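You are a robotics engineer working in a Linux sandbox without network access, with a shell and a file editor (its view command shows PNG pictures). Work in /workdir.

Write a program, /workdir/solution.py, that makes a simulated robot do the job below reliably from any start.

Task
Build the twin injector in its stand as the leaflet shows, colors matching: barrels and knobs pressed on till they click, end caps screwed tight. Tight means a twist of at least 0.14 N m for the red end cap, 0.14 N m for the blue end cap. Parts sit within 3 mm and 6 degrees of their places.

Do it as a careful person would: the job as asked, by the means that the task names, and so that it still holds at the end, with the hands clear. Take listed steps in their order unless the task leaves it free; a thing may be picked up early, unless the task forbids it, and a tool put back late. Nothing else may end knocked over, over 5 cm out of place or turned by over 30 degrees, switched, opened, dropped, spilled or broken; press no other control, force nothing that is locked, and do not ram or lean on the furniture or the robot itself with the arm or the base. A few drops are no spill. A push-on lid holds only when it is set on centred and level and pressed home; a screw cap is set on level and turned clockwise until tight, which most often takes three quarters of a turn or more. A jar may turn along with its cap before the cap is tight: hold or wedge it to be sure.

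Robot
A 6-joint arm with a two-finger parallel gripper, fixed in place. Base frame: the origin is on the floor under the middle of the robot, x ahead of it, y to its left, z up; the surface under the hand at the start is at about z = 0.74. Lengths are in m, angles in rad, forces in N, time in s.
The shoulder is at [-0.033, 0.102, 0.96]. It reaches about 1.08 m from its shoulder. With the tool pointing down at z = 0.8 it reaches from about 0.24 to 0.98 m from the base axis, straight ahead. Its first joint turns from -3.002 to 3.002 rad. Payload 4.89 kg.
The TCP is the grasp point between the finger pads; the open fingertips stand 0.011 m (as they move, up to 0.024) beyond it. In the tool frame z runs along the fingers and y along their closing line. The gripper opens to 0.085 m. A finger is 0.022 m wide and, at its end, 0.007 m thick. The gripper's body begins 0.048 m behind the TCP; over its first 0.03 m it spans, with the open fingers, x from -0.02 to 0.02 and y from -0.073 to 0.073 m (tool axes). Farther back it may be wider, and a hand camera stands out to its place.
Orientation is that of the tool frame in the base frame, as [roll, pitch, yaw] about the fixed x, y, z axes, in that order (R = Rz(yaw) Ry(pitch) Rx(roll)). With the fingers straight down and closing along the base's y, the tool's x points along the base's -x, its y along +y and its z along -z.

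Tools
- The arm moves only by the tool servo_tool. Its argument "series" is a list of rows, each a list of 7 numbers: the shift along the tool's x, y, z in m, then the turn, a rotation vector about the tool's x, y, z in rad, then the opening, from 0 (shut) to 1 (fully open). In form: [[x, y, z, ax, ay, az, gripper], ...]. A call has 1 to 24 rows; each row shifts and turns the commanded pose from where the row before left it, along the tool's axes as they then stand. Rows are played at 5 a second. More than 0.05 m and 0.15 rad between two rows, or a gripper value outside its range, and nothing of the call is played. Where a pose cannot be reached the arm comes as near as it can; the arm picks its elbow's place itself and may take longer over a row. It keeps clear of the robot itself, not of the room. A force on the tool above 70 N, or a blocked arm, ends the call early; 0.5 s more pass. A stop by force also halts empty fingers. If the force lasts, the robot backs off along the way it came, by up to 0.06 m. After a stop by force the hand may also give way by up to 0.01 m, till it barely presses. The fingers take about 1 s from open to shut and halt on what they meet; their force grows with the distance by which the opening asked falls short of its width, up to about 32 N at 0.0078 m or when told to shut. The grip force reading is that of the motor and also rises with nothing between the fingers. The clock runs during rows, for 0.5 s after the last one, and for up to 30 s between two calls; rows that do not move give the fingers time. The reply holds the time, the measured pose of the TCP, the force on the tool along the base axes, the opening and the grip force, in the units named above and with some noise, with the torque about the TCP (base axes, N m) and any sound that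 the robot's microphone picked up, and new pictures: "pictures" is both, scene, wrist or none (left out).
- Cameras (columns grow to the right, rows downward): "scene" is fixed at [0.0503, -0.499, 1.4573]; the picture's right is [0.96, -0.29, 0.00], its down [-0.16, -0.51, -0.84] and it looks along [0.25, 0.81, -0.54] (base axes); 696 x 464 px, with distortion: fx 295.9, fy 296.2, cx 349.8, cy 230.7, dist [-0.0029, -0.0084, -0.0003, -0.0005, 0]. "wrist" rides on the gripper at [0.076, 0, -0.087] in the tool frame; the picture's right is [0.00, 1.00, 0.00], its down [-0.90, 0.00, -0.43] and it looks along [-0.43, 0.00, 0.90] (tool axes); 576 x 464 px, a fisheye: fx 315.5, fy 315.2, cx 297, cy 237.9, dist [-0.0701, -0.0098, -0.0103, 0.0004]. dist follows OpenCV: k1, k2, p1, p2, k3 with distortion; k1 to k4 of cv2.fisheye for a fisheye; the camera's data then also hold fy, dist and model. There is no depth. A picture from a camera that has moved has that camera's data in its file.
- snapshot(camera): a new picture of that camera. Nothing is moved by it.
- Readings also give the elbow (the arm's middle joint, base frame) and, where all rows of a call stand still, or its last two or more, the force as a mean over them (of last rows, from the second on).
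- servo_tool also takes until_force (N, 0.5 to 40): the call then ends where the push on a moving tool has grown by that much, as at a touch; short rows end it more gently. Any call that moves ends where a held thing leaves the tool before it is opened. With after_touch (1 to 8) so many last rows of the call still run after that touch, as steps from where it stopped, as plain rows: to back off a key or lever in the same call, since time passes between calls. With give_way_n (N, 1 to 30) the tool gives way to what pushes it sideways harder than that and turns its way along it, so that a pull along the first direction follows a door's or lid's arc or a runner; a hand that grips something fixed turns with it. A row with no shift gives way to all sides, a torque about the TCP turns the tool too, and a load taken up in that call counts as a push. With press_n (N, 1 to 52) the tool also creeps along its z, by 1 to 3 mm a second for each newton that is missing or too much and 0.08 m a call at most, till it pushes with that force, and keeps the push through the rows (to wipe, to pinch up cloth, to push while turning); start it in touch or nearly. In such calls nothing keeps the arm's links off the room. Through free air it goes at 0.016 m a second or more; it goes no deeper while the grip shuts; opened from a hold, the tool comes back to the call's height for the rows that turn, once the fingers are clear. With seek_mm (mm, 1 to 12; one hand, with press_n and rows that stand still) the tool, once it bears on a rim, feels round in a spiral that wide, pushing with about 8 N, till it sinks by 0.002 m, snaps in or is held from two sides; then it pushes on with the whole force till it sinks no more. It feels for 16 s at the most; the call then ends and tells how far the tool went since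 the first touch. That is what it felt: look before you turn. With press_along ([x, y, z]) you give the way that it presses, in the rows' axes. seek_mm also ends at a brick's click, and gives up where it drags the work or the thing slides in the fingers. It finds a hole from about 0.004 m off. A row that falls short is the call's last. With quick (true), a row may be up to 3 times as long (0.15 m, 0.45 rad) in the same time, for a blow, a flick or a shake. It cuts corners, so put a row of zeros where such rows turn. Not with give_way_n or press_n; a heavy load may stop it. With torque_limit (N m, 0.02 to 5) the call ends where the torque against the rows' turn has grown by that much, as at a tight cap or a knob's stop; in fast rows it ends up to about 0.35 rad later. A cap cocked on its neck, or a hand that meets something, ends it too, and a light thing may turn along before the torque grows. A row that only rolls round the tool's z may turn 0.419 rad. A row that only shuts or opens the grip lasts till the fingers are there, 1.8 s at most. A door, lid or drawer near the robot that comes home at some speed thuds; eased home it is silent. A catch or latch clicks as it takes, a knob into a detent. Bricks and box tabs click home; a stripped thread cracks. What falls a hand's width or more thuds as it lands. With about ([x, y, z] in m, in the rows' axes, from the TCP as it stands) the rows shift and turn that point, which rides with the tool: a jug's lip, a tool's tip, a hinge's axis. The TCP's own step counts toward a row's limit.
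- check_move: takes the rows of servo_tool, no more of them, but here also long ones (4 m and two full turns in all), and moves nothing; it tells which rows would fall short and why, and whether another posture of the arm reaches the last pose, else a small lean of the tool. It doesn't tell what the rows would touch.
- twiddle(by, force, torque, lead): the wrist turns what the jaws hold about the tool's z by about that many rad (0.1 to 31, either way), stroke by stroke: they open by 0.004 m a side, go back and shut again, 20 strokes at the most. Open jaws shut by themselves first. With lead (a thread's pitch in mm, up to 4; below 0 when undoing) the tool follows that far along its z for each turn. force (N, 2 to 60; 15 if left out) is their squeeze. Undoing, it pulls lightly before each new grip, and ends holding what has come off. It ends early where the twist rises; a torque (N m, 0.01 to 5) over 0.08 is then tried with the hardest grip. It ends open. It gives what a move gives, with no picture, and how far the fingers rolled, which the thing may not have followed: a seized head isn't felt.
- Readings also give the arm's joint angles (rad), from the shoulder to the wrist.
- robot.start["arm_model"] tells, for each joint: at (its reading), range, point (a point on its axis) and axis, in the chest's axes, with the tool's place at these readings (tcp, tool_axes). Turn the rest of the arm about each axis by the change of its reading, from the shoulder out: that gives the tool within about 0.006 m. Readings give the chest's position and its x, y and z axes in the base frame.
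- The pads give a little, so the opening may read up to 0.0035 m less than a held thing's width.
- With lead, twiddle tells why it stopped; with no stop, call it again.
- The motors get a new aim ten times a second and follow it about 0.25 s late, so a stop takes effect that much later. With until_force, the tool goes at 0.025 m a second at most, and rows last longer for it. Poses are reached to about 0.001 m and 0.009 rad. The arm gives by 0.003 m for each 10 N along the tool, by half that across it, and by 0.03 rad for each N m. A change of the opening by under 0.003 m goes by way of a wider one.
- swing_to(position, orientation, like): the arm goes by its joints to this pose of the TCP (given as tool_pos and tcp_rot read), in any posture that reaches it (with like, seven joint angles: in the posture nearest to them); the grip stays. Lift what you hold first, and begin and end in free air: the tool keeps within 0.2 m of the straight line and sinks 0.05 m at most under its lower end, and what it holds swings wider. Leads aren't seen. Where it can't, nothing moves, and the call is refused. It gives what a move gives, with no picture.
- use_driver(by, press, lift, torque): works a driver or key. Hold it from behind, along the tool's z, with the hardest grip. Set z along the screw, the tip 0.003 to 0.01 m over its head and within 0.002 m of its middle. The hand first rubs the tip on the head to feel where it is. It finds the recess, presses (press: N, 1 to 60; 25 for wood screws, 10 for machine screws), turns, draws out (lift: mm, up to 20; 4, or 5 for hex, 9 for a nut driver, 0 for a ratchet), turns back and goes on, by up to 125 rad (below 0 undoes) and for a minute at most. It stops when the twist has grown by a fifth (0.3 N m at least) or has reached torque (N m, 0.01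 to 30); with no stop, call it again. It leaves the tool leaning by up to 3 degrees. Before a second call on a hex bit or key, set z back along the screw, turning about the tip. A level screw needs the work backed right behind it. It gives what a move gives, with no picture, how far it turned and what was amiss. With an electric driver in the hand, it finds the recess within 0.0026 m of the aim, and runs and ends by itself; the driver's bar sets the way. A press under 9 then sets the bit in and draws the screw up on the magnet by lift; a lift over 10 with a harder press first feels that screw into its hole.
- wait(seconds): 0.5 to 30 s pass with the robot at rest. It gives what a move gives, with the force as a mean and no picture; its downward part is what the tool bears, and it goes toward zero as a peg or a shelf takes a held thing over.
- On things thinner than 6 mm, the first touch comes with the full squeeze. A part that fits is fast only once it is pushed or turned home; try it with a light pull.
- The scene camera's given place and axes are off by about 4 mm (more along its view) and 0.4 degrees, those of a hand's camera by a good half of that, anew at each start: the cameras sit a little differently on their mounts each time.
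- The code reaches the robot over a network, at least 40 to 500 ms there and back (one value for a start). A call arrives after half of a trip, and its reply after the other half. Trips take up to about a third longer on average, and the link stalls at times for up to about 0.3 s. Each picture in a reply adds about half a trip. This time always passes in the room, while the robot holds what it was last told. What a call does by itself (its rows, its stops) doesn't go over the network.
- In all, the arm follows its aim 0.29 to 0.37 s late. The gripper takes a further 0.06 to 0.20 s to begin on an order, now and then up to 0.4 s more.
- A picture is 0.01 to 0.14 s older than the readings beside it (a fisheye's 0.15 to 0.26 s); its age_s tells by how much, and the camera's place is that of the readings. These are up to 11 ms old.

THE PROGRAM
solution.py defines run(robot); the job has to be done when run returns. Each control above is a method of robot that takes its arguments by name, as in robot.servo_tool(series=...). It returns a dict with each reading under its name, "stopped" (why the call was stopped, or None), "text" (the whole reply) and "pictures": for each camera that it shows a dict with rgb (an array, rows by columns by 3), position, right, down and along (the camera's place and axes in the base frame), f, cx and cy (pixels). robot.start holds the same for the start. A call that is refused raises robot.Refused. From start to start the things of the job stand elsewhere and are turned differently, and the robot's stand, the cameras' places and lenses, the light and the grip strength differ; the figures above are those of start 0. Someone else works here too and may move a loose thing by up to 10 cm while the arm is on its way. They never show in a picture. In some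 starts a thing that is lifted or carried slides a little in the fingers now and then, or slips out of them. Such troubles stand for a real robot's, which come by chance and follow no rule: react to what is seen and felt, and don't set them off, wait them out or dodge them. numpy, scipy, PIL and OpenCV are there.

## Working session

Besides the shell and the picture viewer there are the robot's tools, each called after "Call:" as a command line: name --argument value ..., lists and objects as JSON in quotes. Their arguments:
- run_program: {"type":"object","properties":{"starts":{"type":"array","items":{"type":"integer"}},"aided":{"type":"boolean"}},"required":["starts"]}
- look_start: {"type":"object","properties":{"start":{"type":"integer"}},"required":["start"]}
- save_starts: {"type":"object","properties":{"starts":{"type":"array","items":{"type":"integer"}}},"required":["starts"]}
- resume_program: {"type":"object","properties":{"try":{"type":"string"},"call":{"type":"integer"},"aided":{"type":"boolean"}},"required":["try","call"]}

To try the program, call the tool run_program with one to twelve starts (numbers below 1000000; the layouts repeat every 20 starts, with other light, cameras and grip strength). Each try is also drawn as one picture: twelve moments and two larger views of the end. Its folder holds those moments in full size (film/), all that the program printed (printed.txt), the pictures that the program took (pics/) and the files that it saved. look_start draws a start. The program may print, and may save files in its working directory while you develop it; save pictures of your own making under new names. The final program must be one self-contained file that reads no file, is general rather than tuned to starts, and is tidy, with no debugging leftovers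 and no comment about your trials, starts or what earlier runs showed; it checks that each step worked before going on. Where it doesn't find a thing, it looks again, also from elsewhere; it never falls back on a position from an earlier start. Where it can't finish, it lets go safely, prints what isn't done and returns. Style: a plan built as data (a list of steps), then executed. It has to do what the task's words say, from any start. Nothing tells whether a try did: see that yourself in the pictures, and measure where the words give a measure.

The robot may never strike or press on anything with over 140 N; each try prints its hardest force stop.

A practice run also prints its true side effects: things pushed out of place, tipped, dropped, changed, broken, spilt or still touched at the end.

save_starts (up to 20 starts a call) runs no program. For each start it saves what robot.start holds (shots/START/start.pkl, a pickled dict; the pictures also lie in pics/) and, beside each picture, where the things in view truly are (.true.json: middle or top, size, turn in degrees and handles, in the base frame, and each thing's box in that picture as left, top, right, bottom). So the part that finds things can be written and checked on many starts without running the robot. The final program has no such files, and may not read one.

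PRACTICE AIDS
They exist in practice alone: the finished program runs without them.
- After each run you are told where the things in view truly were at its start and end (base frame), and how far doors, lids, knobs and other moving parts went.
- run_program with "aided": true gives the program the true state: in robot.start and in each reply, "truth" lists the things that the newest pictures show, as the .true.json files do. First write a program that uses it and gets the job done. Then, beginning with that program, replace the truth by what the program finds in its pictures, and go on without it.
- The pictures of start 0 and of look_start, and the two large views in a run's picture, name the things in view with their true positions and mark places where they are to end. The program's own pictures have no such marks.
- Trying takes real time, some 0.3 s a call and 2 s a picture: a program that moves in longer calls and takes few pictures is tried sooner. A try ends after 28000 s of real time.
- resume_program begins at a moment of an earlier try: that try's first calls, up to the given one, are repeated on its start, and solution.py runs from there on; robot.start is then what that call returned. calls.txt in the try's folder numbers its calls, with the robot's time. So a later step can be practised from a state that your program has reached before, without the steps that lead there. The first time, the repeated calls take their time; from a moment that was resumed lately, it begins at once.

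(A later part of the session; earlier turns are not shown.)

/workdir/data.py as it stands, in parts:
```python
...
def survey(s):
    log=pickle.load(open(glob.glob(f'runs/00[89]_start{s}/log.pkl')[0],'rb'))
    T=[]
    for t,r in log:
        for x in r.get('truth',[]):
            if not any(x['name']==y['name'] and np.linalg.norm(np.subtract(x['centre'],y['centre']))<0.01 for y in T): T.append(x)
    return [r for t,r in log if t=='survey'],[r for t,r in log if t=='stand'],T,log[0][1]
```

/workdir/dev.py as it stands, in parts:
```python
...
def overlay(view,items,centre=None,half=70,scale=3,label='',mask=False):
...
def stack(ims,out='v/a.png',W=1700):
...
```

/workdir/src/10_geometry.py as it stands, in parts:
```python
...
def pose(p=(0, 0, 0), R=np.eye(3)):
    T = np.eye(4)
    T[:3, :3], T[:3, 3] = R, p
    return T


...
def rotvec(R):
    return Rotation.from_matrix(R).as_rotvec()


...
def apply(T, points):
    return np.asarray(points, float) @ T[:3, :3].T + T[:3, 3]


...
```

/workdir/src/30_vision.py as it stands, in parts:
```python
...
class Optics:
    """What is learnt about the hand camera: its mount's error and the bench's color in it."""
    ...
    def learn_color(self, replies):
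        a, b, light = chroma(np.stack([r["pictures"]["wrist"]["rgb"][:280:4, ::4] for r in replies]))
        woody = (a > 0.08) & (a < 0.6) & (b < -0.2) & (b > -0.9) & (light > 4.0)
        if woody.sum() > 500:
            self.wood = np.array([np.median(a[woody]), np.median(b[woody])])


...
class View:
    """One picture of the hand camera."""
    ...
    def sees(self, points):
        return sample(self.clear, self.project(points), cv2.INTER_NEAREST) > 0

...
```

```bash
cd /workdir && cat src/30_vision.py dev.py data.py t_cal.py
```

```text
# ---------------------------------------------------------------- pictures

def soft(x, lo, hi):
    """0 at lo, rising evenly to 1 at hi."""
    return np.clip((x - lo) / (hi - lo), 0, 1)


def chroma(rgb):
    logs = np.log(rgb.astype(np.float32) + 8)
    return logs[..., 0] - logs[..., 1], logs[..., 2] - logs[..., 1], logs[..., 1]


def sample(image, uv, mode=cv2.INTER_LINEAR):
    """The image's values at pixel places (zero outside it)."""
    flat = np.asarray(uv, np.float32).reshape(-1, 2)
    padded = np.pad(flat, ((0, -len(flat) % 1024), (0, 0))).reshape(-1, 1024, 2)
    values = cv2.remap(image, padded, None, mode)
    return values.reshape(-1, *image.shape[2:])[:len(flat)].reshape(*uv.shape[:-1], *image.shape[2:])


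@dataclass
class Optics:
    """What is learnt about the hand camera: its mount's error and the bench's color in it."""
    mount: np.ndarray = field(default_factory=lambda: np.zeros(6))
    wood: np.ndarray = field(default_factory=lambda: np.array([0.27, -0.43]))

    def learn_color(self, replies):
        a, b, light = chroma(np.stack([r["pictures"]["wrist"]["rgb"][:280:4, ::4] for r in replies]))
        woody = (a > 0.08) & (a < 0.6) & (b < -0.2) & (b > -0.9) & (light > 4.0)
        if woody.sum() > 500:
            self.wood = np.array([np.median(a[woody]), np.median(b[woody])])


def tool_pose(reply):
    return pose(reply["tool_pos"], Rotation.from_euler("xyz", reply["tcp_rot"]).as_matrix())


class View:
    """One picture of the hand camera."""

    def __init__(self, reply, optics):
        picture = reply["pictures"]["wrist"]
        self.tool, self.width, self.rgb = tool_pose(reply), reply["width"], picture["rgb"]
        axes = np.stack([picture["right"], picture["down"], picture["along"]], 1)
        self.given = pose(picture["position"], Rotation.from_matrix(axes).as_matrix())
        self.focal, self.centre = np.array([picture["f"], picture["fy"]]), np.array([picture["cx"], picture["cy"]])
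        self.lens = np.r_[picture["dist"][:4][::-1], 1.0]
        self.mount(optics.mount)
        self.classify(optics.wood)
        self.clear = self.unhidden()

    def mount(self, error):
        T = self.given @ pose(error[:3], rot(error[3:6]))
        self.eye, self.axes = T[:3, 3], T[:3, :3]

    def classify(self, wood):
        """self.odds[row, column, color]: how well a pixel fits each color."""
        a, b, light = chroma(cv2.GaussianBlur(self.rgb.astype(np.float32), (0, 0), 0.6))
        a, b = a - wood[0], b - wood[1]
        woody = soft(np.abs(a - 0.03), 0.26, 0.16) * soft(b, 0.25, 0.15) * soft(b, -0.4, -0.25)
        lit = (woody > 0.9) & (light > 3.9)
        light = light - (np.median(light[lit]) if lit.sum() > 3000 else 4.95)
        blue = soft(b - a, 0.9, 1.25)
        red = soft(a + 0.6 * b, 0.25, 0.5) * soft(a, 0.05, 0.25)
        neutral = soft(b - a, 0.25, 0.5) * (1 - blue) * soft(a, 0.05, -0.08)
        odds = np.ones(a.shape + (HIDDEN,), np.float32)
        odds[..., RED], odds[..., BLUE], odds[..., WOOD] = red, blue, woody * soft(light, -1.3, -0.8)
        odds[..., GOLD] = soft(b + 0.8 * a, -0.17, -0.33)
        odds[..., DARK] = neutral * soft(light, -0.1, -0.5)
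        odds[..., STEEL] = neutral * soft(light, -0.85, -0.45)
        odds[..., HOLE] = soft(light, -0.2, -0.8)
        self.odds = odds.astype(np.float16)

    def unhidden(self):
        """The pixels inside the lens's circle that the fingers leave free."""
        mask = np.zeros(self.rgb.shape[:2], np.uint8)
        cv2.circle(mask, tuple(int(c) for c in self.centre), int(self.focal[0] * 0.93), 1, -1)
        for box in finger_boxes(self.width):
            uv = self.project(apply(self.tool, box.skin(10 * MM)))
            uv = uv[np.abs(uv - self.centre).max(1) < 600]
            if len(uv) > 2:
                cv2.fillConvexPoly(mask, cv2.convexHull(np.round(uv).astype(np.int32)), 0)
        return cv2.erode(mask, np.ones((5, 5), np.uint8), borderValue=0)

    def project(self, points):
        q = (points - self.eye) @ self.axes
        radius = np.hypot(q[..., 0], q[..., 1]) + 1e-12
        angle = np.arctan2(radius, q[..., 2])
        bent = np.where(angle < 1.3, angle * np.polyval(self.lens, angle * angle), 9.0)
        return q[..., :2] * (bent / radius)[..., None] * self.focal + self.centre

    def rays(self, uv):
        m = (uv - self.centre) / self.focal
        bent = np.linalg.norm(m, axis=-1) + 1e-12
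        angle = bent
        for _ in range(8):
            angle = bent / np.polyval(self.lens, np.minimum(angle * angle, 1.7))
        return np.concatenate([m * (np.sin(angle) / bent)[..., None], np.cos(angle)[..., None]], -1) @ self.axes.T

    def on_level(self, uv, z):
        rays = self.rays(uv)
        return self.eye + rays * ((z - self.eye[2]) / rays[..., 2])[..., None]

    def sees(self, points):
        return sample(self.clear, self.project(points), cv2.INTER_NEAREST) > 0

    def odds_at(self, uv):
        column = np.clip(np.round(uv[..., 0]).astype(int), 0, self.odds.shape[1] - 1)
        row = np.clip(np.round(uv[..., 1]).astype(int), 0, self.odds.shape[0] - 1)
        return self.odds[row, column].astype(np.float32)


# ---------------------------------------------------------------- the camera's mount, from the bench's grain

def grain_matches(views, centre):
    """Rows (view, view, pixel, pixel) for spots of the bench's grain that two views show."""
    ticks = np.arange(-0.36, 0.36, MM)
    plane = np.stack(np.meshgrid(centre[0] + ticks, centre[1] + ticks, [BENCH]), -1)[:, :, 0]
    flats = []
    for view in views:
        uv = view.project(plane).astype(np.float32)
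        bare = (view.odds[..., WOOD] > 0.8).astype(np.uint8) * view.clear
        bare = cv2.remap(bare, uv, None, cv2.INTER_NEAREST) * (unit(view.eye - plane)[..., 2] > 0.62)
        tone = np.log(cv2.remap(view.rgb[..., 1].astype(np.float32), uv, None, cv2.INTER_CUBIC).clip(0) + 8)
        tone = cv2.GaussianBlur(tone, (0, 0), 1.0) - cv2.GaussianBlur(tone, (0, 0), 4.0)
        flats.append((np.clip(128 + 1500 * tone, 0, 255).astype(np.uint8),
                      cv2.erode(bare.astype(np.uint8), np.ones((29, 29), np.uint8), borderValue=0)))
    rows = []
    for i, j in itertools.combinations(range(len(views)), 2):
        (first, bare_first), (second, bare_second) = flats[i], flats[j]
        both = bare_first & bare_second
        spots = cv2.goodFeaturesToTrack(first, 80, 0.03, 16, mask=both, blockSize=13) if both.sum() > 2000 else None
        if spots is None:
            continue
        found, ok, _ = cv2.calcOpticalFlowPyrLK(first, second, spots, None, winSize=(23, 23), maxLevel=2)
        for a, b in zip(spots[ok > 0], found[ok > 0]):
            if np.linalg.norm(a - b) < 12:
                patches = [cv2.getRectSubPix(image, (23, 23), tuple(map(float, p))).ravel()
                           for image, p in ((first, a), (second, b))]
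                if np.corrcoef(*patches)[0, 1] > 0.75:
                    rows.append([i, j, *views[i].project(plane[0, 0] + np.r_[a, 0] * MM),
                                 *views[j].project(plane[0, 0] + np.r_[b, 0] * MM)])
    return np.array(rows).reshape(-1, 6)


def calibrate(views, centre):
    """The mount's error that makes the views agree on the bench's grain, and the number of spots that fit."""
    rows = grain_matches(views, centre)

    def misses(x):
        points, pixels = np.zeros((len(rows), 3)), np.zeros((len(rows), 2))
        for k, view in enumerate(views):
            view.mount(x[:6] * MM)
            points[rows[:, 0] == k] = view.on_level(rows[rows[:, 0] == k, 2:4], BENCH + x[6] * MM)
        for k, view in enumerate(views):
            pixels[rows[:, 1] == k] = view.project(points[rows[:, 1] == k])
        return np.r_[(pixels - rows[:, 4:]).ravel(), x * 0.05]

    result = least_squares(misses, np.zeros(7), loss="soft_l1", f_scale=0.3)
    result = least_squares(misses, result.x, loss="cauchy", f_scale=0.4)
    good = (np.abs(misses(result.x)[:-7]).reshape(-1, 2).max(1) < 0.8).sum()
    return result.x * MM, good


# ---------------------------------------------------------------- fitting a shape to edges

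@dataclass
class Fit:
    pose: np.ndarray
    support: float
    count: int


class Trace:
    """A shape's outline in one view, with the picture's edges across each of its points."""

    def __init__(self, shape, T, view, reach, others):
        local = inv(T)
        eye = apply(local, view.eye)
        pixel = np.linalg.norm(eye - shape.middle) / view.focal[0]
        points, tangents = shape.edges(eye, max(2.5 * pixel, 1.0 * MM))
        world = apply(T, points)
        uv = view.project(world)
        along = view.project(apply(T, points + 1e-4 * tangents)) - uv
        normal = unit(along)[:, ::-1] * [1, -1]
        distance = np.linalg.norm(points - eye, axis=1)
        sides = [shape.cast(eye, view.rays(uv + s * 0.4 * normal) @ T[:3, :3]) for s in (-1, 1)]
        colors = np.stack([color for _, color in sides], 1)
        keep = (colors[:, 0] != colors[:, 1]) & (np.minimum(sides[0][0], sides[1][0]) > distance - 8 * MM)
        keep &= np.linalg.norm(along, axis=1) > 0.2e-4 / pixel
        for s in (-2, 2):
            keep &= sample(view.clear, uv + s * normal, cv2.INTER_NEAREST) > 0
        for other, where in others:
            rays = unit(world - view.eye) @ where[:3, :3]
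            keep &= other.cast(apply(inv(where), view.eye), rays)[0] > distance - 2 * MM
        self.view, self.points, self.normal, self.colors = view, points[keep], normal[keep], colors[keep]
        self.uv = uv[keep]
        self.offsets = np.arange(-reach, reach + 0.1, 0.5)
        if len(self.points):
            self.search(reach)

    def search(self, reach):
        """self.merit: how much each offset looks like the edge; self.exact: that edge's exact offset."""
        wide = np.arange(-reach - 2.5, reach + 2.6, 0.5)
        line = self.uv[:, None] + wide[:, None] * self.normal[:, None]
        sideways = self.normal[:, None, ::-1] * [1, -1]
        image = self.view.rgb.astype(np.float32)
        profile = sum(sample(image, line + s * sideways, cv2.INTER_CUBIC) for s in (-0.8, 0, 0.8)) / 3
        slope = np.linalg.norm(ndimage.gaussian_filter1d(profile, 1.3, axis=1, order=1), axis=2) * 2
        before, here, after = slope[:, 4:-6], slope[:, 5:-5], slope[:, 6:-4]
        peak = (here >= before) & (here > after)
        self.exact = self.offsets + peak * 0.25 * (after - before) / np.maximum(2 * here - before - after, 1e-6)
        odds = self.view.odds_at(line)
        rows = np.arange(len(line))
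        first, second = odds[rows, :, self.colors[:, 0]], odds[rows, :, self.colors[:, 1]]
        match = first[:, 1:-9] * second[:, 9:-1]
        for own, other, beyond in ((0, 1, first[:, 9:-1]), (1, 0, second[:, 1:-9])):
            plain = (self.colors[:, other] == ELSE) & (self.colors[:, own] != CHROME)
            match[plain] *= 1 - 0.7 * beyond[plain]
        free = sample(self.view.clear, line[:, 5:-5], cv2.INTER_NEAREST)
        self.merit = peak * free * match * here / (here + 12) * soft(here, 2, 5)

    def jacobian(self, T, pivot):
        """Pixels across the outline for each shift and each turn about the pivot."""
        world = apply(T, self.points)
        pull = np.stack([((self.view.project(world + 1e-5 * e) - self.uv) * self.normal).sum(1) / 1e-5
                         for e in np.eye(3)], 1)
        return np.hstack([pull, np.cross(world - pivot, pull)])


def fit(shape, T, views, sigma, others=(), reaches=(10, 5, 3), pivot=None, axes=np.eye(3)):
    """The pose near T at which the shape's outline lies on the views' edges.

    sigma: how far T may be off, in shifts along the axes and turns about them at the pivot (a point of the shape).
    """
    pivot = shape.middle if pivot is None else pivot
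    frame = np.kron(np.eye(2), axes) * sigma
    total = np.zeros(6)
    for reach in reaches:
        traces = [t for t in (Trace(shape, T, view, reach, others) for view in views) if len(t.points)]
        if not traces:
            return Fit(T, 0.0, 0)
        about = apply(T, pivot)
        J = np.concatenate([t.jacobian(T, about) for t in traces]) @ frame
        merit, exact = np.concatenate([t.merit for t in traces]), np.concatenate([t.exact for t in traces])
        rows, step = np.arange(len(J)), np.zeros(6)
        for spread in np.geomspace(reach, max(0.5, reach / 5), 8):
            liking = merit / (1 + ((exact - (J @ step)[:, None]) / spread) ** 2) ** 2
            best = liking.argmax(1)
            weight = liking[rows, best]
            step = np.linalg.solve(J.T @ (J * weight[:, None]) + np.eye(6), J.T @ (weight * exact[rows, best]) - total)
        total += step
        move = frame @ step
        T = shifted(turned(T, move[3:], about), move[:3])
    met = (np.abs(exact[rows, best] - J @ step) < 1.0) * soft(merit[rows, best], 0.05, 0.3)
    return Fit(T, float(met.mean()), len(met))
import glob,pickle,numpy as np,time,sys
from PIL import Image,ImageDraw
from data import survey
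np.set_printoptions(precision=2,suppress=True,linewidth=200)
for _f in sorted(glob.glob('/workdir/src/[0-9]*.py')): exec(compile(open(_f).read(),_f,'exec'),globals())
def overlay(view,items,centre=None,half=70,scale=3,label='',mask=False):
    if centre is None: centre=view.project(apply(items[0][1],items[0][0].middle))
    x0,y0=int(centre[0]-half),int(centre[1]-half)
    rgb=view.rgb.copy()
    if mask: rgb[(view.clear-cv2.erode(view.clear,np.ones((3,3),np.uint8)))>0]=(0,255,255)
    im=Image.fromarray(rgb).crop((x0,y0,x0+2*half,y0+2*half)).resize((int(2*half*scale),)*2,Image.BICUBIC);d=ImageDraw.Draw(im)
    for sh,T in items:
        t=Trace(sh,T,view,2,())
        for k,u in enumerate(t.uv):
            ok=(t.merit[k]*(np.abs(t.exact[k])<1)).max()>0.15
            x,y=(u[0]-x0+.5)*scale-.5,(u[1]-y0+.5)*scale-.5
            d.rectangle([x-.5,y-.5,x+.5,y+.5],fill=(0,255,0) if ok else (255,0,255))
    d.text((2,2),label,fill=(255,255,255))
    return im
def stack(ims,out='v/a.png',W=1700):
    x=y=h=0;pos=[]
    for im in ims:
        if x+im.width>W: x=0;y+=h;h=0
        pos.append((x,y));x+=im.width+2;h=max(h,im.height+2)
    O=Image.new('RGB',(W,y+h))
    for im,p in zip(ims,pos): O.paste(im,p)
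    O.save(out)
import pickle,glob,numpy as np
def survey(s):
    log=pickle.load(open(glob.glob(f'runs/00[89]_start{s}/log.pkl')[0],'rb'))
    T=[]
    for t,r in log:
        for x in r.get('truth',[]):
            if not any(x['name']==y['name'] and np.linalg.norm(np.subtract(x['centre'],y['centre']))<0.01 for y in T): T.append(x)
    return [r for t,r in log if t=='survey'],[r for t,r in log if t=='stand'],T,log[0][1]
from dev import *
out={}
for s in range(20):
    A,B,T,_=survey(s); o=Optics(); o.learn_color(A)
    t=time.time();V=[View(r,o) for r in A+B]; t1=time.time()
    c=[x['centre'] for x in T if x['name']=='injector stand'][0]
    x,n=calibrate(V,c); out[s]=x
    print(s,x*1e3,n,round(t1-t,1),round(time.time()-t1,1))
pickle.dump(out,open('cal.pkl','wb'))
```

```bash
cd /workdir && cat lib1.py ex1.py; ls runs
```

```text
import numpy as np, pickle
from scipy.spatial.transform import Rotation as Rot
np.set_printoptions(precision=4,suppress=True,linewidth=200)
def Rof(r): return Rot.from_euler('xyz',r['tcp_rot']).as_matrix()
def down(yaw, lean=0.0):
    R=np.array([[-1,0,0],[0,1,0],[0,0,-1.]])
    return Rot.from_euler('z',yaw).as_matrix()@Rot.from_euler('y',-lean).as_matrix()@R
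def wrap(a): return (a+np.pi)%(2*np.pi)-np.pi
class Arm:
    def __init__(s,robot):
        s.r=robot; s.last=robot.start; s.g=1.0 if robot.start['grip_force']<5 else 0.0
        s.p=s.mp; s.R=s.mR; s.log=[]; s.n=0
    @property
    def mp(s): return np.array(s.last['tool_pos'])
    @property
    def mR(s): return Rof(s.last)
    def note(s,tag):
        r=s.last; s.n+=1
        s.log.append((tag,r))
        known={'stopped','text','time_s','tool_pos','tcp_rot','force','mean force','moment','width','grip_force','joint angles','elbow',"joints allow a turn about the tool's z of",'chest position','chest axes','truth','pictures'}
        if tag: print(s.n,tag,r['tool_pos'],r['tcp_rot'],'F',r.get('mean force',r['force']),'M',r['moment'],'w',r['width'],r['grip_force'],r['stopped'] or '',{k:v for k,v in r.items() if k not in known} or '')
    def call(s,rows,tag='',**kw):
        s.last=s.r.servo_tool(series=rows,**kw); s.note(tag); return s.last
    def move(s,p,R=None,tag='',pictures='none',hold=0,step=0.045,astep=0.14,**kw):
        R=s.R if R is None else R; p=np.array(p,float)
        rv=Rot.from_matrix(s.R.T@R).as_rotvec()
        n=max(1,int(np.ceil(max(np.linalg.norm(p-s.p)/step,np.linalg.norm(rv)/astep))))
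        rows=[[*map(float,(s.R@Rot.from_rotvec(rv*i/n).as_matrix()).T@(p-s.p)/n),*map(float,rv/n),float(s.g)] for i in range(n)]+[[0]*6+[s.g]]*hold
        while rows:
            ch,rows=rows[:24],rows[24:]
            s.call(ch,tag if not rows else '',pictures=pictures if not rows else 'none',**kw)
            if s.last['stopped']: break
        s.p,s.R=p,R
        if s.last['stopped'] or 'press_n' in kw or np.linalg.norm(s.mp-p)>0.003: s.p=s.mp
        else:
            s.p=s.p+0.3*(s.mp-s.p); s.R=Rot.from_rotvec(0.3*Rot.from_matrix(s.mR@s.R.T).as_rotvec()).as_matrix()@s.R
        return s.last
    def fine(s,p,R,tag='',pictures='none'):
        s.move(p,R)
        for i in range(4):
            e=np.array(p)-s.mp
            if np.hypot(*e[:2])<0.0004: break
            s.move(s.p+e*0.8)
        s.call([[0]*6+[s.g]]*2,tag,pictures=pictures)
    def grip(s,g,tag='',pictures='none'):
        s.g=g; return s.call([[0]*6+[g]]*2,tag,pictures=pictures)
    def dz(s,d,tag='',**kw): return s.move(s.p+[0,0,d],tag=tag,**kw)
    def still(s,n,tag='',**kw):
        s.call([[0]*6+[s.g]]*n,tag,**kw)
        if 'press_n' in kw: s.p=s.mp
    def travel(s,p,R,z=1.03):
        s.move([*s.p[:2],max(z,s.p[2])]); s.move([p[0],p[1],max(z,p[2])],R)
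def run(robot):
    a=Arm(robot)
    a.log.append(('start',robot.start))
    try: go(a,robot)
    finally: pickle.dump(a.log,open('log.pkl','wb'))
def go(a,robot):
    a.note_=a.note
    def note(tag):
        a.log.append((tag,a.last))
        if a.last['stopped']: print(tag,a.last['stopped'])
    a.note=note
    ring=[(0.48,1.06,-0.15,z) for z in (-45,-15,15,45,70)]+[(0.68,1.08,0.2,z) for z in (58,32,6,-20,-45)]
    a.move([*a.p[:2],max(a.p[2],1.06)])
    for r,z,ln,az in ring:
        az=np.radians(az)
        a.move([0.06+r*np.cos(az),r*np.sin(az),z],down(az,ln),tag='survey',hold=2,pictures='wrist')
    T={}
    for t,r in a.log:
        for x in r.get('truth',[]): T[x['name']]=x
    c=np.array(T['injector stand']['centre']); az=np.arctan2(c[1],c[0]-0.06)
    for dy,ln,d in [(-1.2,0.15,0.34),(0,-0.45,0.30),(1.2,0.15,0.34)]:
        R=down(az+dy,ln); al=R@np.array([-0.4293,0,0.9032])
        p=c-al*d-R@np.array([0.076,0,-0.087])
        a.move(p,R,tag='stand',hold=2,pictures='wrist')
002_start9
003_start14
004_start9
005_start15
005_start4
006_start9
007_start17
008_start0
008_start1
008_start2
008_start3
008_start4
008_start5
008_start6
008_start7
008_start8
008_start9
009_start10
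009_start11
009_start12
009_start13
009_start14
009_start15
009_start16
009_start17
009_start18
009_start19
```

```bash
cd /workdir && python3 -c "
from data import *
A,B,T,S=survey(17)
for x in T: print(x)
print(S['text'][:1500])
print(S['arm_model'])
"; cat show.py
```

```text
{'name': 'injector stand', 'centre': [0.621, -0.052, 0.766], 'size': [0.17, 0.11, 0.052], 'yaw': 134.0, 'tilt': 0, 'foot_top_z': [0.74, 0.792]}
{'name': 'blending block', 'centre': [0.531, 0.367, 0.764], 'size': [0.118, 0.044, 0.048], 'yaw': -171.0, 'tilt': 0, 'foot_top_z': [0.74, 0.788]}
{'name': 'plunger', 'centre': [0.677, -0.182, 0.817], 'size': [0.03, 0.029, 0.155], 'yaw': -41.0, 'tilt': 0, 'foot_top_z': [0.74, 0.895]}
{'name': 'plunger', 'centre': [0.769, 0.065, 0.817], 'size': [0.03, 0.029, 0.155], 'yaw': 76.0, 'tilt': 0, 'foot_top_z': [0.74, 0.895]}
{'name': 'gold yoke', 'centre': [0.49, 0.081, 0.746], 'size': [0.112, 0.024, 0.012], 'yaw': -145.0, 'tilt': 0, 'foot_top_z': [0.74, 0.752]}
{'name': 'red barrel', 'centre': [0.638, 0.277, 0.799], 'size': [0.038, 0.038, 0.119], 'yaw': 178.0, 'tilt': 0, 'foot_top_z': [0.74, 0.859]}
{'name': 'red end cap', 'centre': [0.741, -0.008, 0.749], 'size': [0.047, 0.046, 0.018], 'yaw': -15.0, 'tilt': 0, 'foot_top_z': [0.74, 0.758]}
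{'name': 'push-on knob', 'centre': [0.748, -0.179, 0.752], 'size': [0.028, 0.028, 0.023], 'yaw': -109.0, 'tilt': 0, 'foot_top_z': [0.74, 0.763]}
{'name': 'blue barrel', 'centre': [0.452, 0.182, 0.799], 'size': [0.038, 0.038, 0.119], 'yaw': 21.0, 'tilt': 0, 'foot_top_z': [0.74, 0.859]}
{'name': 'blue end cap', 'centre': [0.777, -0.073, 0.749], 'size': [0.047, 0.046, 0.018], 'yaw': -136.0, 'tilt': 0, 'foot_top_z': [0.74, 0.758]}
{'name': 'push-on knob', 'centre': [0.809, 0.134, 0.752], 'size': [0.028, 0.028, 0.023], 'yaw': 62.0, 'tilt': 0, 'foot_top_z': [0.74, 0.763]}
{'name': 'barrel board', 'centre': [0.361, 0.318, 0.751], 'size': [0.2, 0.18, 0.022], 'yaw': -45.0, 'tilt': 0, 'foot_top_z': [0.74, 0.762]}
{'name': 'seal carton', 'centre': [0.474, 0.813, 0.77], 'size': [0.14, 0.09, 0.06], 'yaw': -45.0, 'tilt': 0, 'foot_top_z': [0.74, 0.8]}
{'name': 'leaflet', 'centre': [0.854, 0.34, 0.873], 'size': [0.42, 0.193, 0.265], 'yaw': -40.0, 'tilt': 0, 'foot_top_z': [0.74, 1.005]}
time_s: 0.0
tool_pos: [0.3885, 0.2692, 1.0836]
tcp_rot: [-3.141, 0.0, -3.141]
force: [-0.2, 0.1, 0.2]
moment: [0.0, -0.01, -0.01]
width: 0.0852
grip_force: 0.0
joint angles: [0.367, -0.202, 0.0, 1.902, 1.7, 1.571, 0.367]
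elbow: [-0.0212, -0.0241, 1.3762]
chest position: [-0.0, -0.0, 0.9601]
chest axes: [[1.0, 0.0, 0.0], [0.0, 1.0, 0.0], [0.0, 0.0, 1.0]]
{'at': [0.36565, -0.20316, 0.0, 1.90311, 1.69978, 1.5708, 0.36565], 'range': [[-2.96706, 2.96706], [-1.65806, 1.95477], [0.0, 0.0], [0.03491, 2.86234], [-1.15192, 4.76475], [-2.96706, 2.96706], [-3.05433, 3.05433]], 'point': [[0.06, 0.0, 0.0], [0.0107, 0.1289, 0.0], [0.0107, 0.1289, 0.0], [-0.0226, -0.0241, 0.4163], [0.3404, 0.1149, 0.3658], [0.295, 0.2335, 0.3658], [0.3884, 0.2692, 0.2658]], 'axis': [[0.0, 0.0, 1.0], [-0.3576, 0.9339, 0.0], [0.0, 0.0, 0.0], [-0.3576, 0.9339, 0.0], [0.3576, -0.9339, 0.0], [-0.9339, -0.3576, 0.0001], [-0.0001, 0.0, -1.0]], 'slides': [False, False, False, False, False, False, False], 'tcp': [0.3884, 0.2692, 0.1237], 'tool_axes': [[-1.0, 0.0, 0.0001], [0.0, 1.0, 0.0], [-0.0001, 0.0, -1.0]]}
import sys,pickle,numpy as np
from PIL import Image,ImageDraw
def show(run,sel,out='v/a.png',cols=3,box=(100,60,500,464),scale=1.2):
    log=pickle.load(open(run+'/log.pkl','rb'))
    P=[(i+1,t,r) for i,(t,r) in enumerate(log) if r.get('pictures') and 'wrist' in r['pictures']]
    if sel: P=[p for p in P if p[0] in sel]
    w=int((box[2]-box[0])*scale);h=int((box[3]-box[1])*scale)
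    W=Image.new('RGB',(w*cols,h*((len(P)+cols-1)//cols)))
    for k,(i,t,r) in enumerate(P):
        im=Image.fromarray(r['pictures']['wrist']['rgb']).crop(box).resize((w,h),Image.LANCZOS)
        ImageDraw.Draw(im).text((3,3),f'{i} {t}',fill=(0,255,0)); W.paste(im,(w*(k%cols),h*(k//cols)))
    W.save(out)
if __name__=='__main__': show(sys.argv[1],[int(x) for x in sys.argv[2:]],cols=4,scale=1.0)
```

View /workdir/start0/pics/000_scene.png

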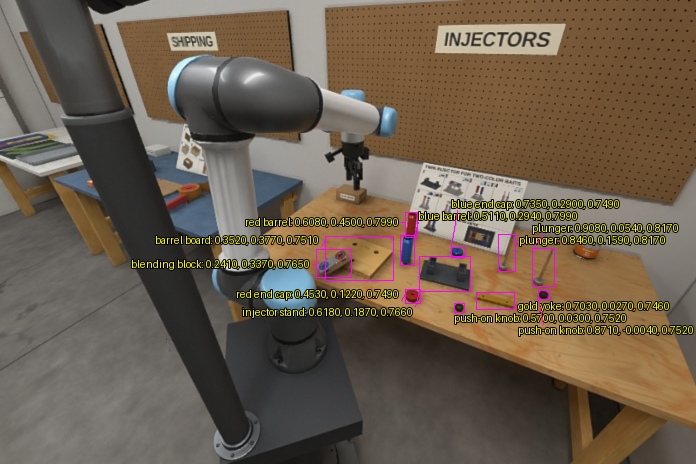

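```bash
cd /workdir && cat >> dev.py <<'EOF'
NAMES={'injector stand':STAND,'blending block':BLOCK,'plunger':PLUNGER,'gold yoke':YOKE,'red barrel':BARRELS['red'],'blue barrel':BARRELS['blue'],'red end cap':CAPS['red'],'blue end cap':CAPS['blue'],'push-on knob':KNOB}
def tpose(x):
    return pose([x['centre'][0],x['centre'][1],x['foot_top_z'][0]],rot(np.radians(x['yaw'])*Z))
def load(s):
    A,B,T,S=survey(s); o=Optics(); o.learn_color(A); c=pickle.load(open('cal.pkl','rb'))[s]; o.mount=c[:6]
    return [View(r,o) for r in A+B],T,c
EOF
cat > t_fit.py <<'EOF'
from dev import *
V,T,c=load(17)
ims=[]
for x in T:
    if x['name'] not in NAMES: continue
    sh=NAMES[x['name']];P=tpose(x)
    vs=[v for v in V if v.sees(apply(P,sh.middle[None]))[0]]
    vs.sort(key=lambda v:np.linalg.norm(v.eye-P[:3,3]))
    t=time.time();f=fit(sh,P,vs,np.array([.01,.01,.003,.01,.01,.1]));t=time.time()-t
    print(x['name'],len(vs),(f.pose[:3,3]-P[:3,3])*1e3,np.degrees(rotvec(f.pose[:3,:3]@P[:3,:3].T)),round(f.support,2),f.count,round(t,2))
    half=110 if sh in(STAND,) else 70 if sh not in (KNOB,CAPS['red'],CAPS['blue']) else 35
    ims.append(overlay(vs[0],[(sh,f.pose)],half=half,scale=210/half,label=x['name']))
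stack(ims)
EOF
rm -f v/*.png; python3 t_fit.py
```

```text
injector stand 9 [0.21 0.26 1.54] [-0.05  0.41  0.05] 0.75 2205 0.45
blending block 7 [ 0.04 -0.34 -0.53] [-0.01 -0.01  0.24] 0.52 1473 0.39
plunger 8 [-0.74 -0.14  2.33] [-0.05  0.11  0.01] 0.86 1305 0.32
plunger 7 [-0.4  -0.12  2.1 ] [ 0.07  0.17 -0.  ] 0.89 1133 0.28
gold yoke 8 [-0.6  -0.18 -0.87] [0.05 0.04 0.42] 0.9 714 0.22
red barrel 7 [ 0.11 -0.03 -1.06] [-0.1  -0.24 -0.  ] 0.8 544 0.24
red end cap 8 [ 0.6  -0.65 -1.6 ] [0.   0.16 0.01] 0.91 458 0.19
push-on knob 9 [-0.37  0.01  0.43] [-0.03 -0.02 -0.  ] 0.52 440 0.25
blue barrel 6 [ 0.65  0.55 -1.32] [ 0.22 -0.54  0.03] 0.66 602 0.22
blue end cap 8 [-0.13 -0.83 -2.02] [-0.01  0.16 -0.01] 0.8 409 0.19
push-on knob 8 [ 0.27 -0.51  0.19] [-0.01 -0.03  0.  ] 0.42 354 0.23
```

View /workdir/v/a.png

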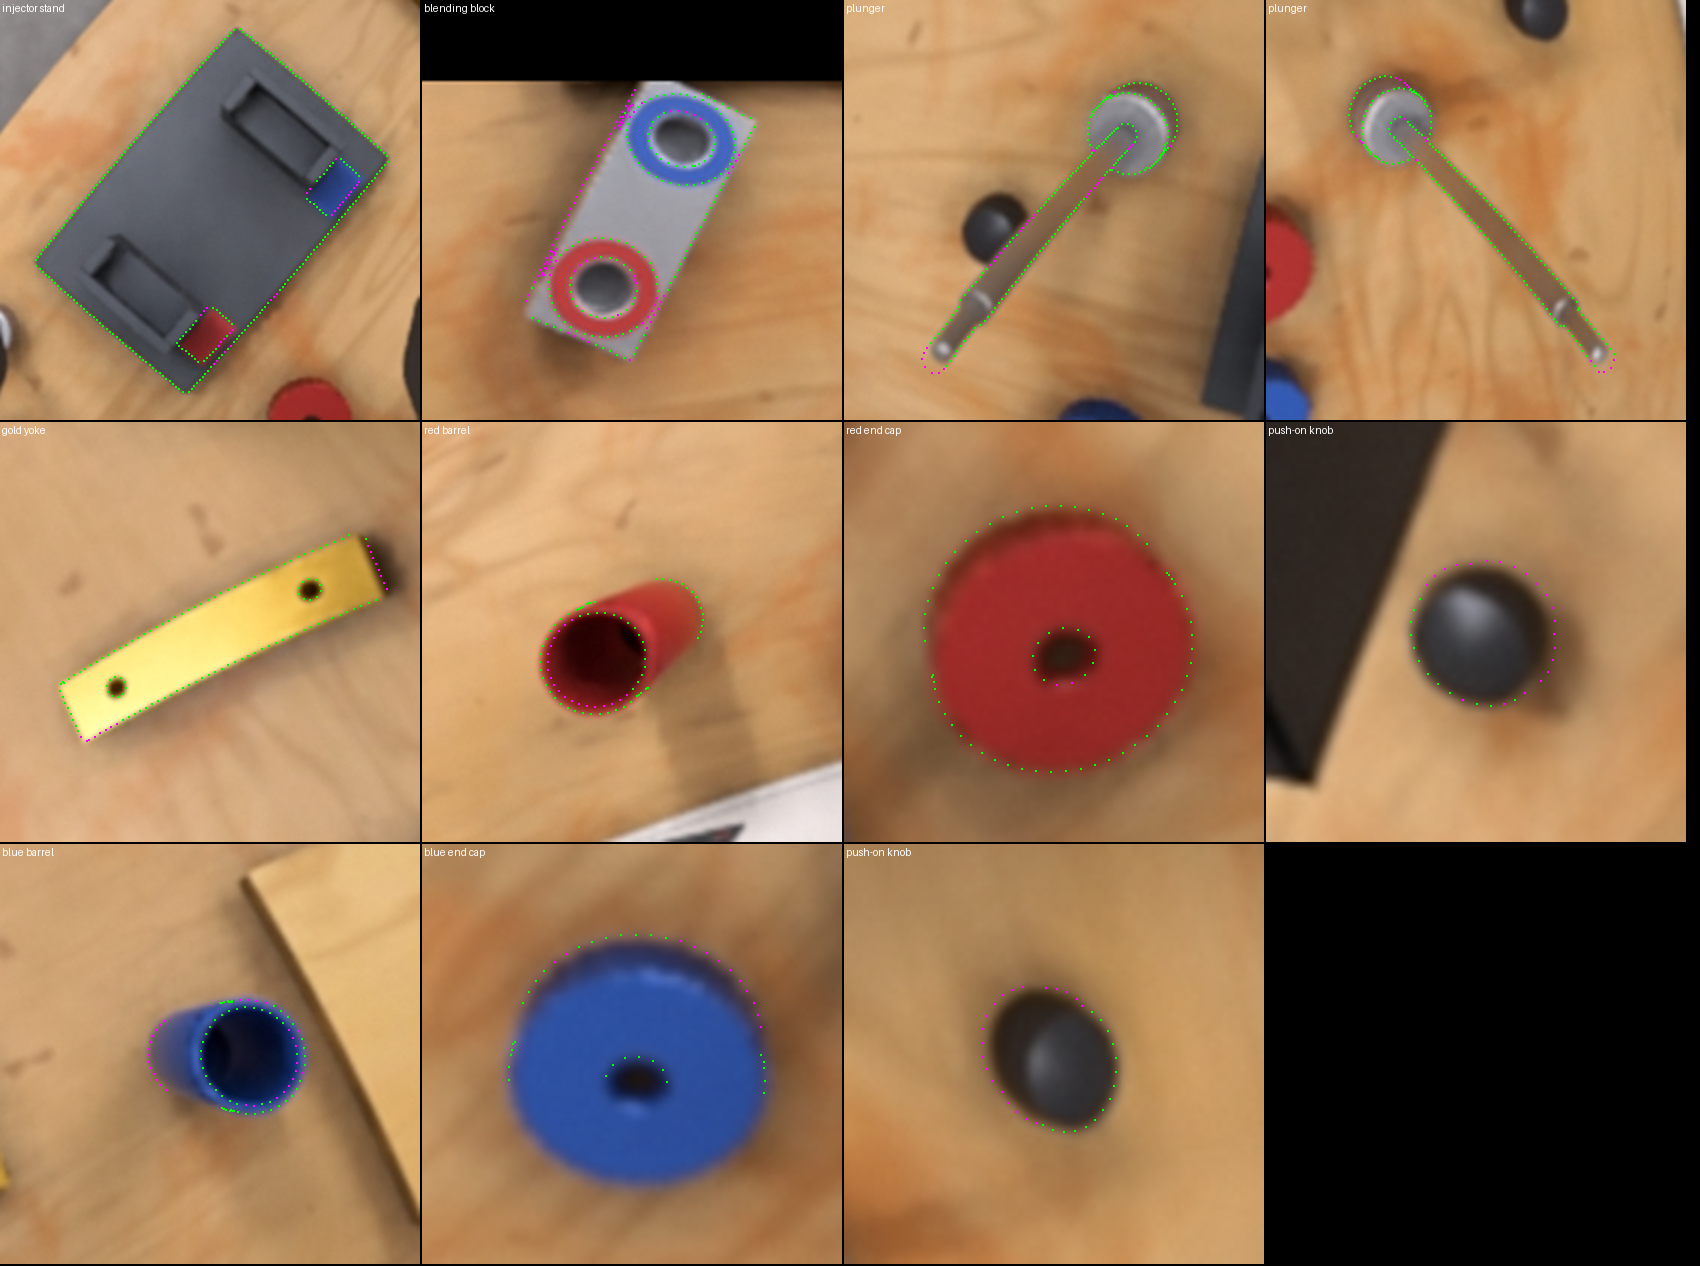

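```bash
cd /workdir && df -h . | tail -1; du -sh runs; ls runs/007_start17 runs/007_start17/pics | head -40; head -20 runs/007_start17/calls.txt; cut -c1-230 runs/007_start17/printed.txt | head -70
```

```text
/dev/vda        252G  1.9G   80G   3% /
523M	runs
runs/007_start17:
calls.txt
film
film.png
log.pkl
pics
printed.txt
solution.py

runs/007_start17/pics:
000_scene.json
000_scene.png
000_wrist.json
000_wrist.png
003_wrist.json
003_wrist.png
011_wrist.json
011_wrist.png
013_wrist.json
013_wrist.png
024_wrist.json
024_wrist.png
028_wrist.json
028_wrist.png
031_wrist.json
031_wrist.png
035_wrist.json
035_wrist.png
043_wrist.json
043_wrist.png
045_wrist.json
045_wrist.png
056_wrist.json
056_wrist.png
077_wrist.json
077_wrist.png
081_wrist.json
081_wrist.png
087_wrist.json
087_wrist.png
1 1.1 s servo_tool
2 2.8 s servo_tool
3 4.8 s servo_tool
4 5.9 s servo_tool
5 6.9 s servo_tool
6 7.8 s servo_tool
7 8.7 s servo_tool
8 9.7 s servo_tool
9 10.8 s servo_tool
10 13.4 s servo_tool
11 15.4 s servo_tool
12 17.1 s servo_tool
13 19.9 s servo_tool
14 21.6 s servo_tool
15 22.6 s servo_tool
16 23.5 s servo_tool
17 24.5 s servo_tool
18 25.4 s servo_tool
19 26.3 s servo_tool
20 27.5 s servo_tool
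3 block over [0.5304, 0.3671, 0.8563] [3.14, 0.002, -2.985] F [0.59, 0.14, -0.54] M [-0.01, 0.0, 0.01] w 0.0852 0.1  
10 block grip [0.531, 0.3674, 0.7861] [3.138, 0.002, -2.985] F [-0.24, -0.14, 1.19] M [0.05, 0.03, 0.01] w 0.0441 33.5  
11 block lift [0.5298, 0.3689, 0.8356] [3.14, 0.002, -2.985] F [-0.17, -0.06, -3.27] M [0.0, 0.02, -0.02] w 0.0441 33.6  
20 over stand [0.6209, -0.0516, 0.8226] [-3.14, -0.002, 2.335] F [-0.07, 0.19, -3.43] M [0.02, 0.0, -0.01] w 0.0441 33.4  
21 down [0.6213, -0.0514, 0.8162] [-3.136, -0.002, 2.339] F [-1.8, -1.7, -4.8] M [-0.08, 0.03, 0.2] w 0.0441 33.3 stopped in row 6: the force on the tool changed by as much as was asked; the commanded pose now lies on the row's li
22 rest [0.6214, -0.0514, 0.8163] [-3.135, -0.002, 2.341] F [-2.19, -1.49, -4.34] M [-0.06, 0.04, 0.19] w 0.0441 33.7  
23 seek [0.6179, -0.0488, 0.8063] [3.134, 0.004, 2.234] F [-0.3, -0.59, 2.49] M [-0.04, 0.05, 0.99] w 0.0441 33.7  {'the tool went since the first touch': [-0.0035, 0.0027, 0.0001]}
24 open [0.6179, -0.0488, 0.8063] [3.134, 0.002, 2.234] F [-0.12, -0.27, -0.45] M [-0.01, 0.03, 0.0] w 0.0683 0.0  
25 up [0.6175, -0.0481, 0.887] [3.135, 0.002, 2.208] F [-0.73, 0.11, 0.43] M [0.01, 0.01, 0.02] w 0.0688 0.1  
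28 red barrel over [0.6399, 0.2805, 0.9041] [-3.138, 0.005, -2.468] F [0.25, 0.19, -0.52] M [0.01, 0.01, 0.0] w 0.0853 0.0  
35 red barrel grip [0.639, 0.2781, 0.8345] [-3.138, 0.005, -2.468] F [-0.04, 0.09, 0.1] M [0.02, 0.01, 0.01] w 0.038 33.0  
36 red barrel lift [0.6384, 0.2789, 0.8834] [-3.138, 0.005, -2.468] F [0.18, 0.07, -0.95] M [0.01, 0.02, 0.04] w 0.038 33.0  
45 over port [0.6465, -0.0779, 0.9075] [3.138, 0.005, -2.382] F [0.02, 0.2, -1.47] M [0.02, -0.01, 0.01] w 0.038 32.5  
46 down [0.647, -0.0763, 0.9025] [3.14, 0.005, -2.382] F [0.6, -0.7, -0.4] M [-0.04, 0.01, 0.02] w 0.038 33.1 stopped in row 6: the force on the tool changed by as much as was asked; the commanded pose now lies on the row's line, 
47 rest [0.646, -0.0759, 0.9025] [3.14, 0.005, -2.382] F [0.41, -0.17, -0.02] M [-0.02, -0.02, 0.01] w 0.038 33.2  
48 push [0.6462, -0.0761, 0.9025] [3.138, 0.005, -2.382] F [-0.2, 0.5, 1.1] M [0.05, 0.01, 0.0] w 0.038 33.1 stopped in row 6: the force on the tool changed by as much as was asked; the commanded pose now lies on the row's line, a
49 rest [0.6452, -0.0764, 0.9024] [3.14, 0.005, -2.382] F [0.34, 0.25, -0.14] M [0.02, -0.05, 0.03] w 0.038 33.2  
50 push [0.646, -0.0762, 0.9028] [3.138, 0.005, -2.382] F [-0.5, 0.8, 0.0] M [-0.02, 0.05, -0.01] w 0.038 33.1 stopped in row 5: the force on the tool changed by as much as was asked; the commanded pose now lies on the row's line,
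51 rest [0.647, -0.0759, 0.9025] [3.138, 0.004, -2.382] F [-0.39, -0.4, 0.0] M [-0.01, 0.02, -0.01] w 0.038 33.0  
52 push [0.6473, -0.0761, 0.9025] [3.135, 0.005, -2.383] F [0.0, -0.1, 0.6] M [-0.01, 0.01, -0.01] w 0.038 32.3 stopped in row 5: the force on the tool changed by as much as was asked; the commanded pose now lies on the row's line
53 rest [0.6473, -0.076, 0.9025] [3.141, 0.006, -2.382] F [-0.14, 0.04, 0.18] M [0.06, 0.01, -0.04] w 0.038 32.8  
54 push [0.6471, -0.0761, 0.9025] [-3.14, 0.002, -2.382] F [0.6, -0.3, 0.0] M [-0.02, -0.01, -0.02] w 0.038 33.0 stopped in row 4: the force on the tool changed by as much as was asked; the commanded pose now lies on the row's lin
55 rest [0.6463, -0.0764, 0.9024] [-3.14, 0.005, -2.382] F [0.21, 0.24, 0.05] M [0.04, -0.07, 0.02] w 0.038 33.2  
56 push [0.6465, -0.0768, 0.9024] [3.14, 0.005, -2.38] F [-0.3, 0.0, 0.7] M [0.0, 0.0, -0.01] w 0.038 33.1 stopped in row 6: the force on the tool changed by as much as was asked; the commanded pose now lies on the row's line, as 
57 rest [0.6465, -0.0768, 0.9024] [3.14, 0.005, -2.38] F [0.24, -0.05, -0.03] M [-0.02, -0.01, 0.02] w 0.038 33.5  
58 push [0.6465, -0.0768, 0.9024] [3.14, 0.005, -2.38] F [-0.6, 0.2, 1.0] M [0.04, -0.04, -0.01] w 0.038 33.2 stopped in row 5: the force on the tool changed by as much as was asked; the commanded pose now lies on the row's line, 
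59 rest [0.6471, -0.0768, 0.9023] [3.138, 0.005, -2.38] F [-0.47, -0.34, -0.01] M [-0.05, 0.05, 0.02] w 0.038 32.7  
60 ease [0.6469, -0.0764, 0.9093] [3.14, 0.005, -2.38] F [-0.05, -0.1, -1.23] M [0.04, 0.0, -0.03] w 0.038 33.2  
61 open [0.6468, -0.0764, 0.9093] [3.14, 0.005, -2.38] F [-0.09, 0.17, -0.38] M [-0.02, 0.0, -0.06] w 0.0554 0.1  
62 up [0.6468, -0.0781, 0.9913] [3.14, 0.005, -2.38] F [-0.55, 0.47, 0.57] M [0.02, -0.01, 0.01] w 0.0554 0.1  
65 blue barrel over [0.4517, 0.1832, 0.908] [3.138, -0.002, -2.374] F [0.54, -0.08, -0.47] M [0.02, 0.0, -0.01] w 0.085 0.0  
70 blue barrel grip [0.4521, 0.182, 0.8343] [3.138, -0.002, -2.374] F [0.31, -0.15, 0.14] M [-0.02, -0.02, -0.01] w 0.0369 32.6  
71 blue barrel lift [0.4515, 0.1814, 0.8847] [3.138, -0.002, -2.374] F [-0.24, -0.01, -0.88] M [-0.02, -0.01, 0.02] w 0.0369 33.7  
80 over port [0.5962, -0.0263, 0.9072] [-3.14, -0.003, -2.372] F [0.13, 0.01, -1.19] M [0.02, -0.02, -0.01] w 0.0369 33.3  
81 down [0.5961, -0.0253, 0.9023] [-3.14, -0.003, -2.372] F [0.2, 0.6, 0.2] M [0.02, 0.01, -0.01] w 0.0369 33.2 stopped in row 5: the force on the tool changed by as much as was asked; the commanded pose now lies on the row's line
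82 rest [0.5961, -0.0253, 0.9023] [-3.14, -0.003, -2.372] F [-0.01, 0.11, -0.01] M [0.0, -0.02, 0.01] w 0.0369 33.2  
83 push [0.5961, -0.0252, 0.9023] [-3.14, -0.003, -2.372] F [0.8, -0.1, -1.1] M [-0.05, -0.04, -0.02] w 0.0369 33.0 stopped in row 6: the force on the tool changed by as much as was asked; the commanded pose now lies on the row's 
84 rest [0.5961, -0.0253, 0.9023] [-3.14, -0.003, -2.372] F [0.0, 0.16, -0.11] M [0.0, -0.03, 0.01] w 0.0369 33.6  
85 push [0.5959, -0.0253, 0.9023] [-3.138, 0.0, -2.372] F [0.2, 0.0, 0.1] M [0.0, -0.03, 0.01] w 0.0369 32.7 stopped in row 4: the force on the tool changed by as much as was asked; the commanded pose now lies on the row's line, a
86 rest [0.5958, -0.0254, 0.9023] [-3.14, 0.0, -2.372] F [0.27, 0.36, 0.23] M [0.02, -0.02, 0.01] w 0.0369 32.3  
87 push [0.5963, -0.0252, 0.9023] [-3.14, -0.002, -2.372] F [0.2, 0.7, -0.1] M [0.04, 0.05, -0.05] w 0.0369 33.4 stopped in row 6: the force on the tool changed by as much as was asked; the commanded pose now lies on the row's lin
88 rest [0.5964, -0.0252, 0.9023] [-3.14, -0.002, -2.372] F [-0.22, 0.07, 0.36] M [0.0, 0.02, 0.01] w 0.0369 33.0  
89 push [0.5963, -0.0252, 0.9023] [-3.138, -0.002, -2.372] F [-0.1, 0.3, -0.2] M [-0.01, -0.01, 0.0] w 0.0369 33.0 stopped in row 5: the force on the tool changed by as much as was asked; the commanded pose now lies on the row's l
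90 rest [0.5964, -0.0252, 0.9023] [-3.14, -0.002, -2.372] F [-0.1, 0.04, 0.14] M [0.01, 0.01, 0.02] w 0.0369 32.7  
91 push [0.5963, -0.0252, 0.9023] [-3.138, -0.002, -2.372] F [-0.3, 0.4, 0.8] M [-0.06, 0.02, -0.03] w 0.0369 32.7 stopped in row 5: the force on the tool changed by as much as was asked; the commanded pose now lies on the row's l
92 rest [0.5963, -0.0252, 0.9023] [-3.138, -0.002, -2.372] F [0.17, -0.04, 0.21] M [-0.01, -0.04, 0.0] w 0.0369 33.0  
93 push [0.5966, -0.0254, 0.9023] [-3.14, 0.0, -2.372] F [0.3, 0.6, 0.7] M [0.05, -0.01, -0.01] w 0.0369 32.8 stopped in row 5: the force on the tool changed by as much as was asked; the commanded pose now lies on the row's line, 
94 rest [0.5966, -0.026, 0.9023] [-3.14, 0.0, -2.372] F [-0.27, 0.43, 0.06] M [0.06, -0.01, 0.04] w 0.0369 32.6  
95 ease [0.5962, -0.0249, 0.9093] [-3.14, -0.002, -2.372] F [0.23, 0.03, -1.16] M [0.0, 0.02, -0.03] w 0.0369 33.0  
96 open [0.5962, -0.0249, 0.9094] [-3.14, -0.002, -2.372] F [0.08, 0.22, -0.25] M [-0.02, -0.02, -0.02] w 0.0557 0.5  
97 up [0.5944, -0.0257, 0.9911] [-3.138, -0.002, -2.372] F [-0.28, 0.15, 0.41] M [-0.02, 0.01, 0.01] w 0.0557 0.0  
```

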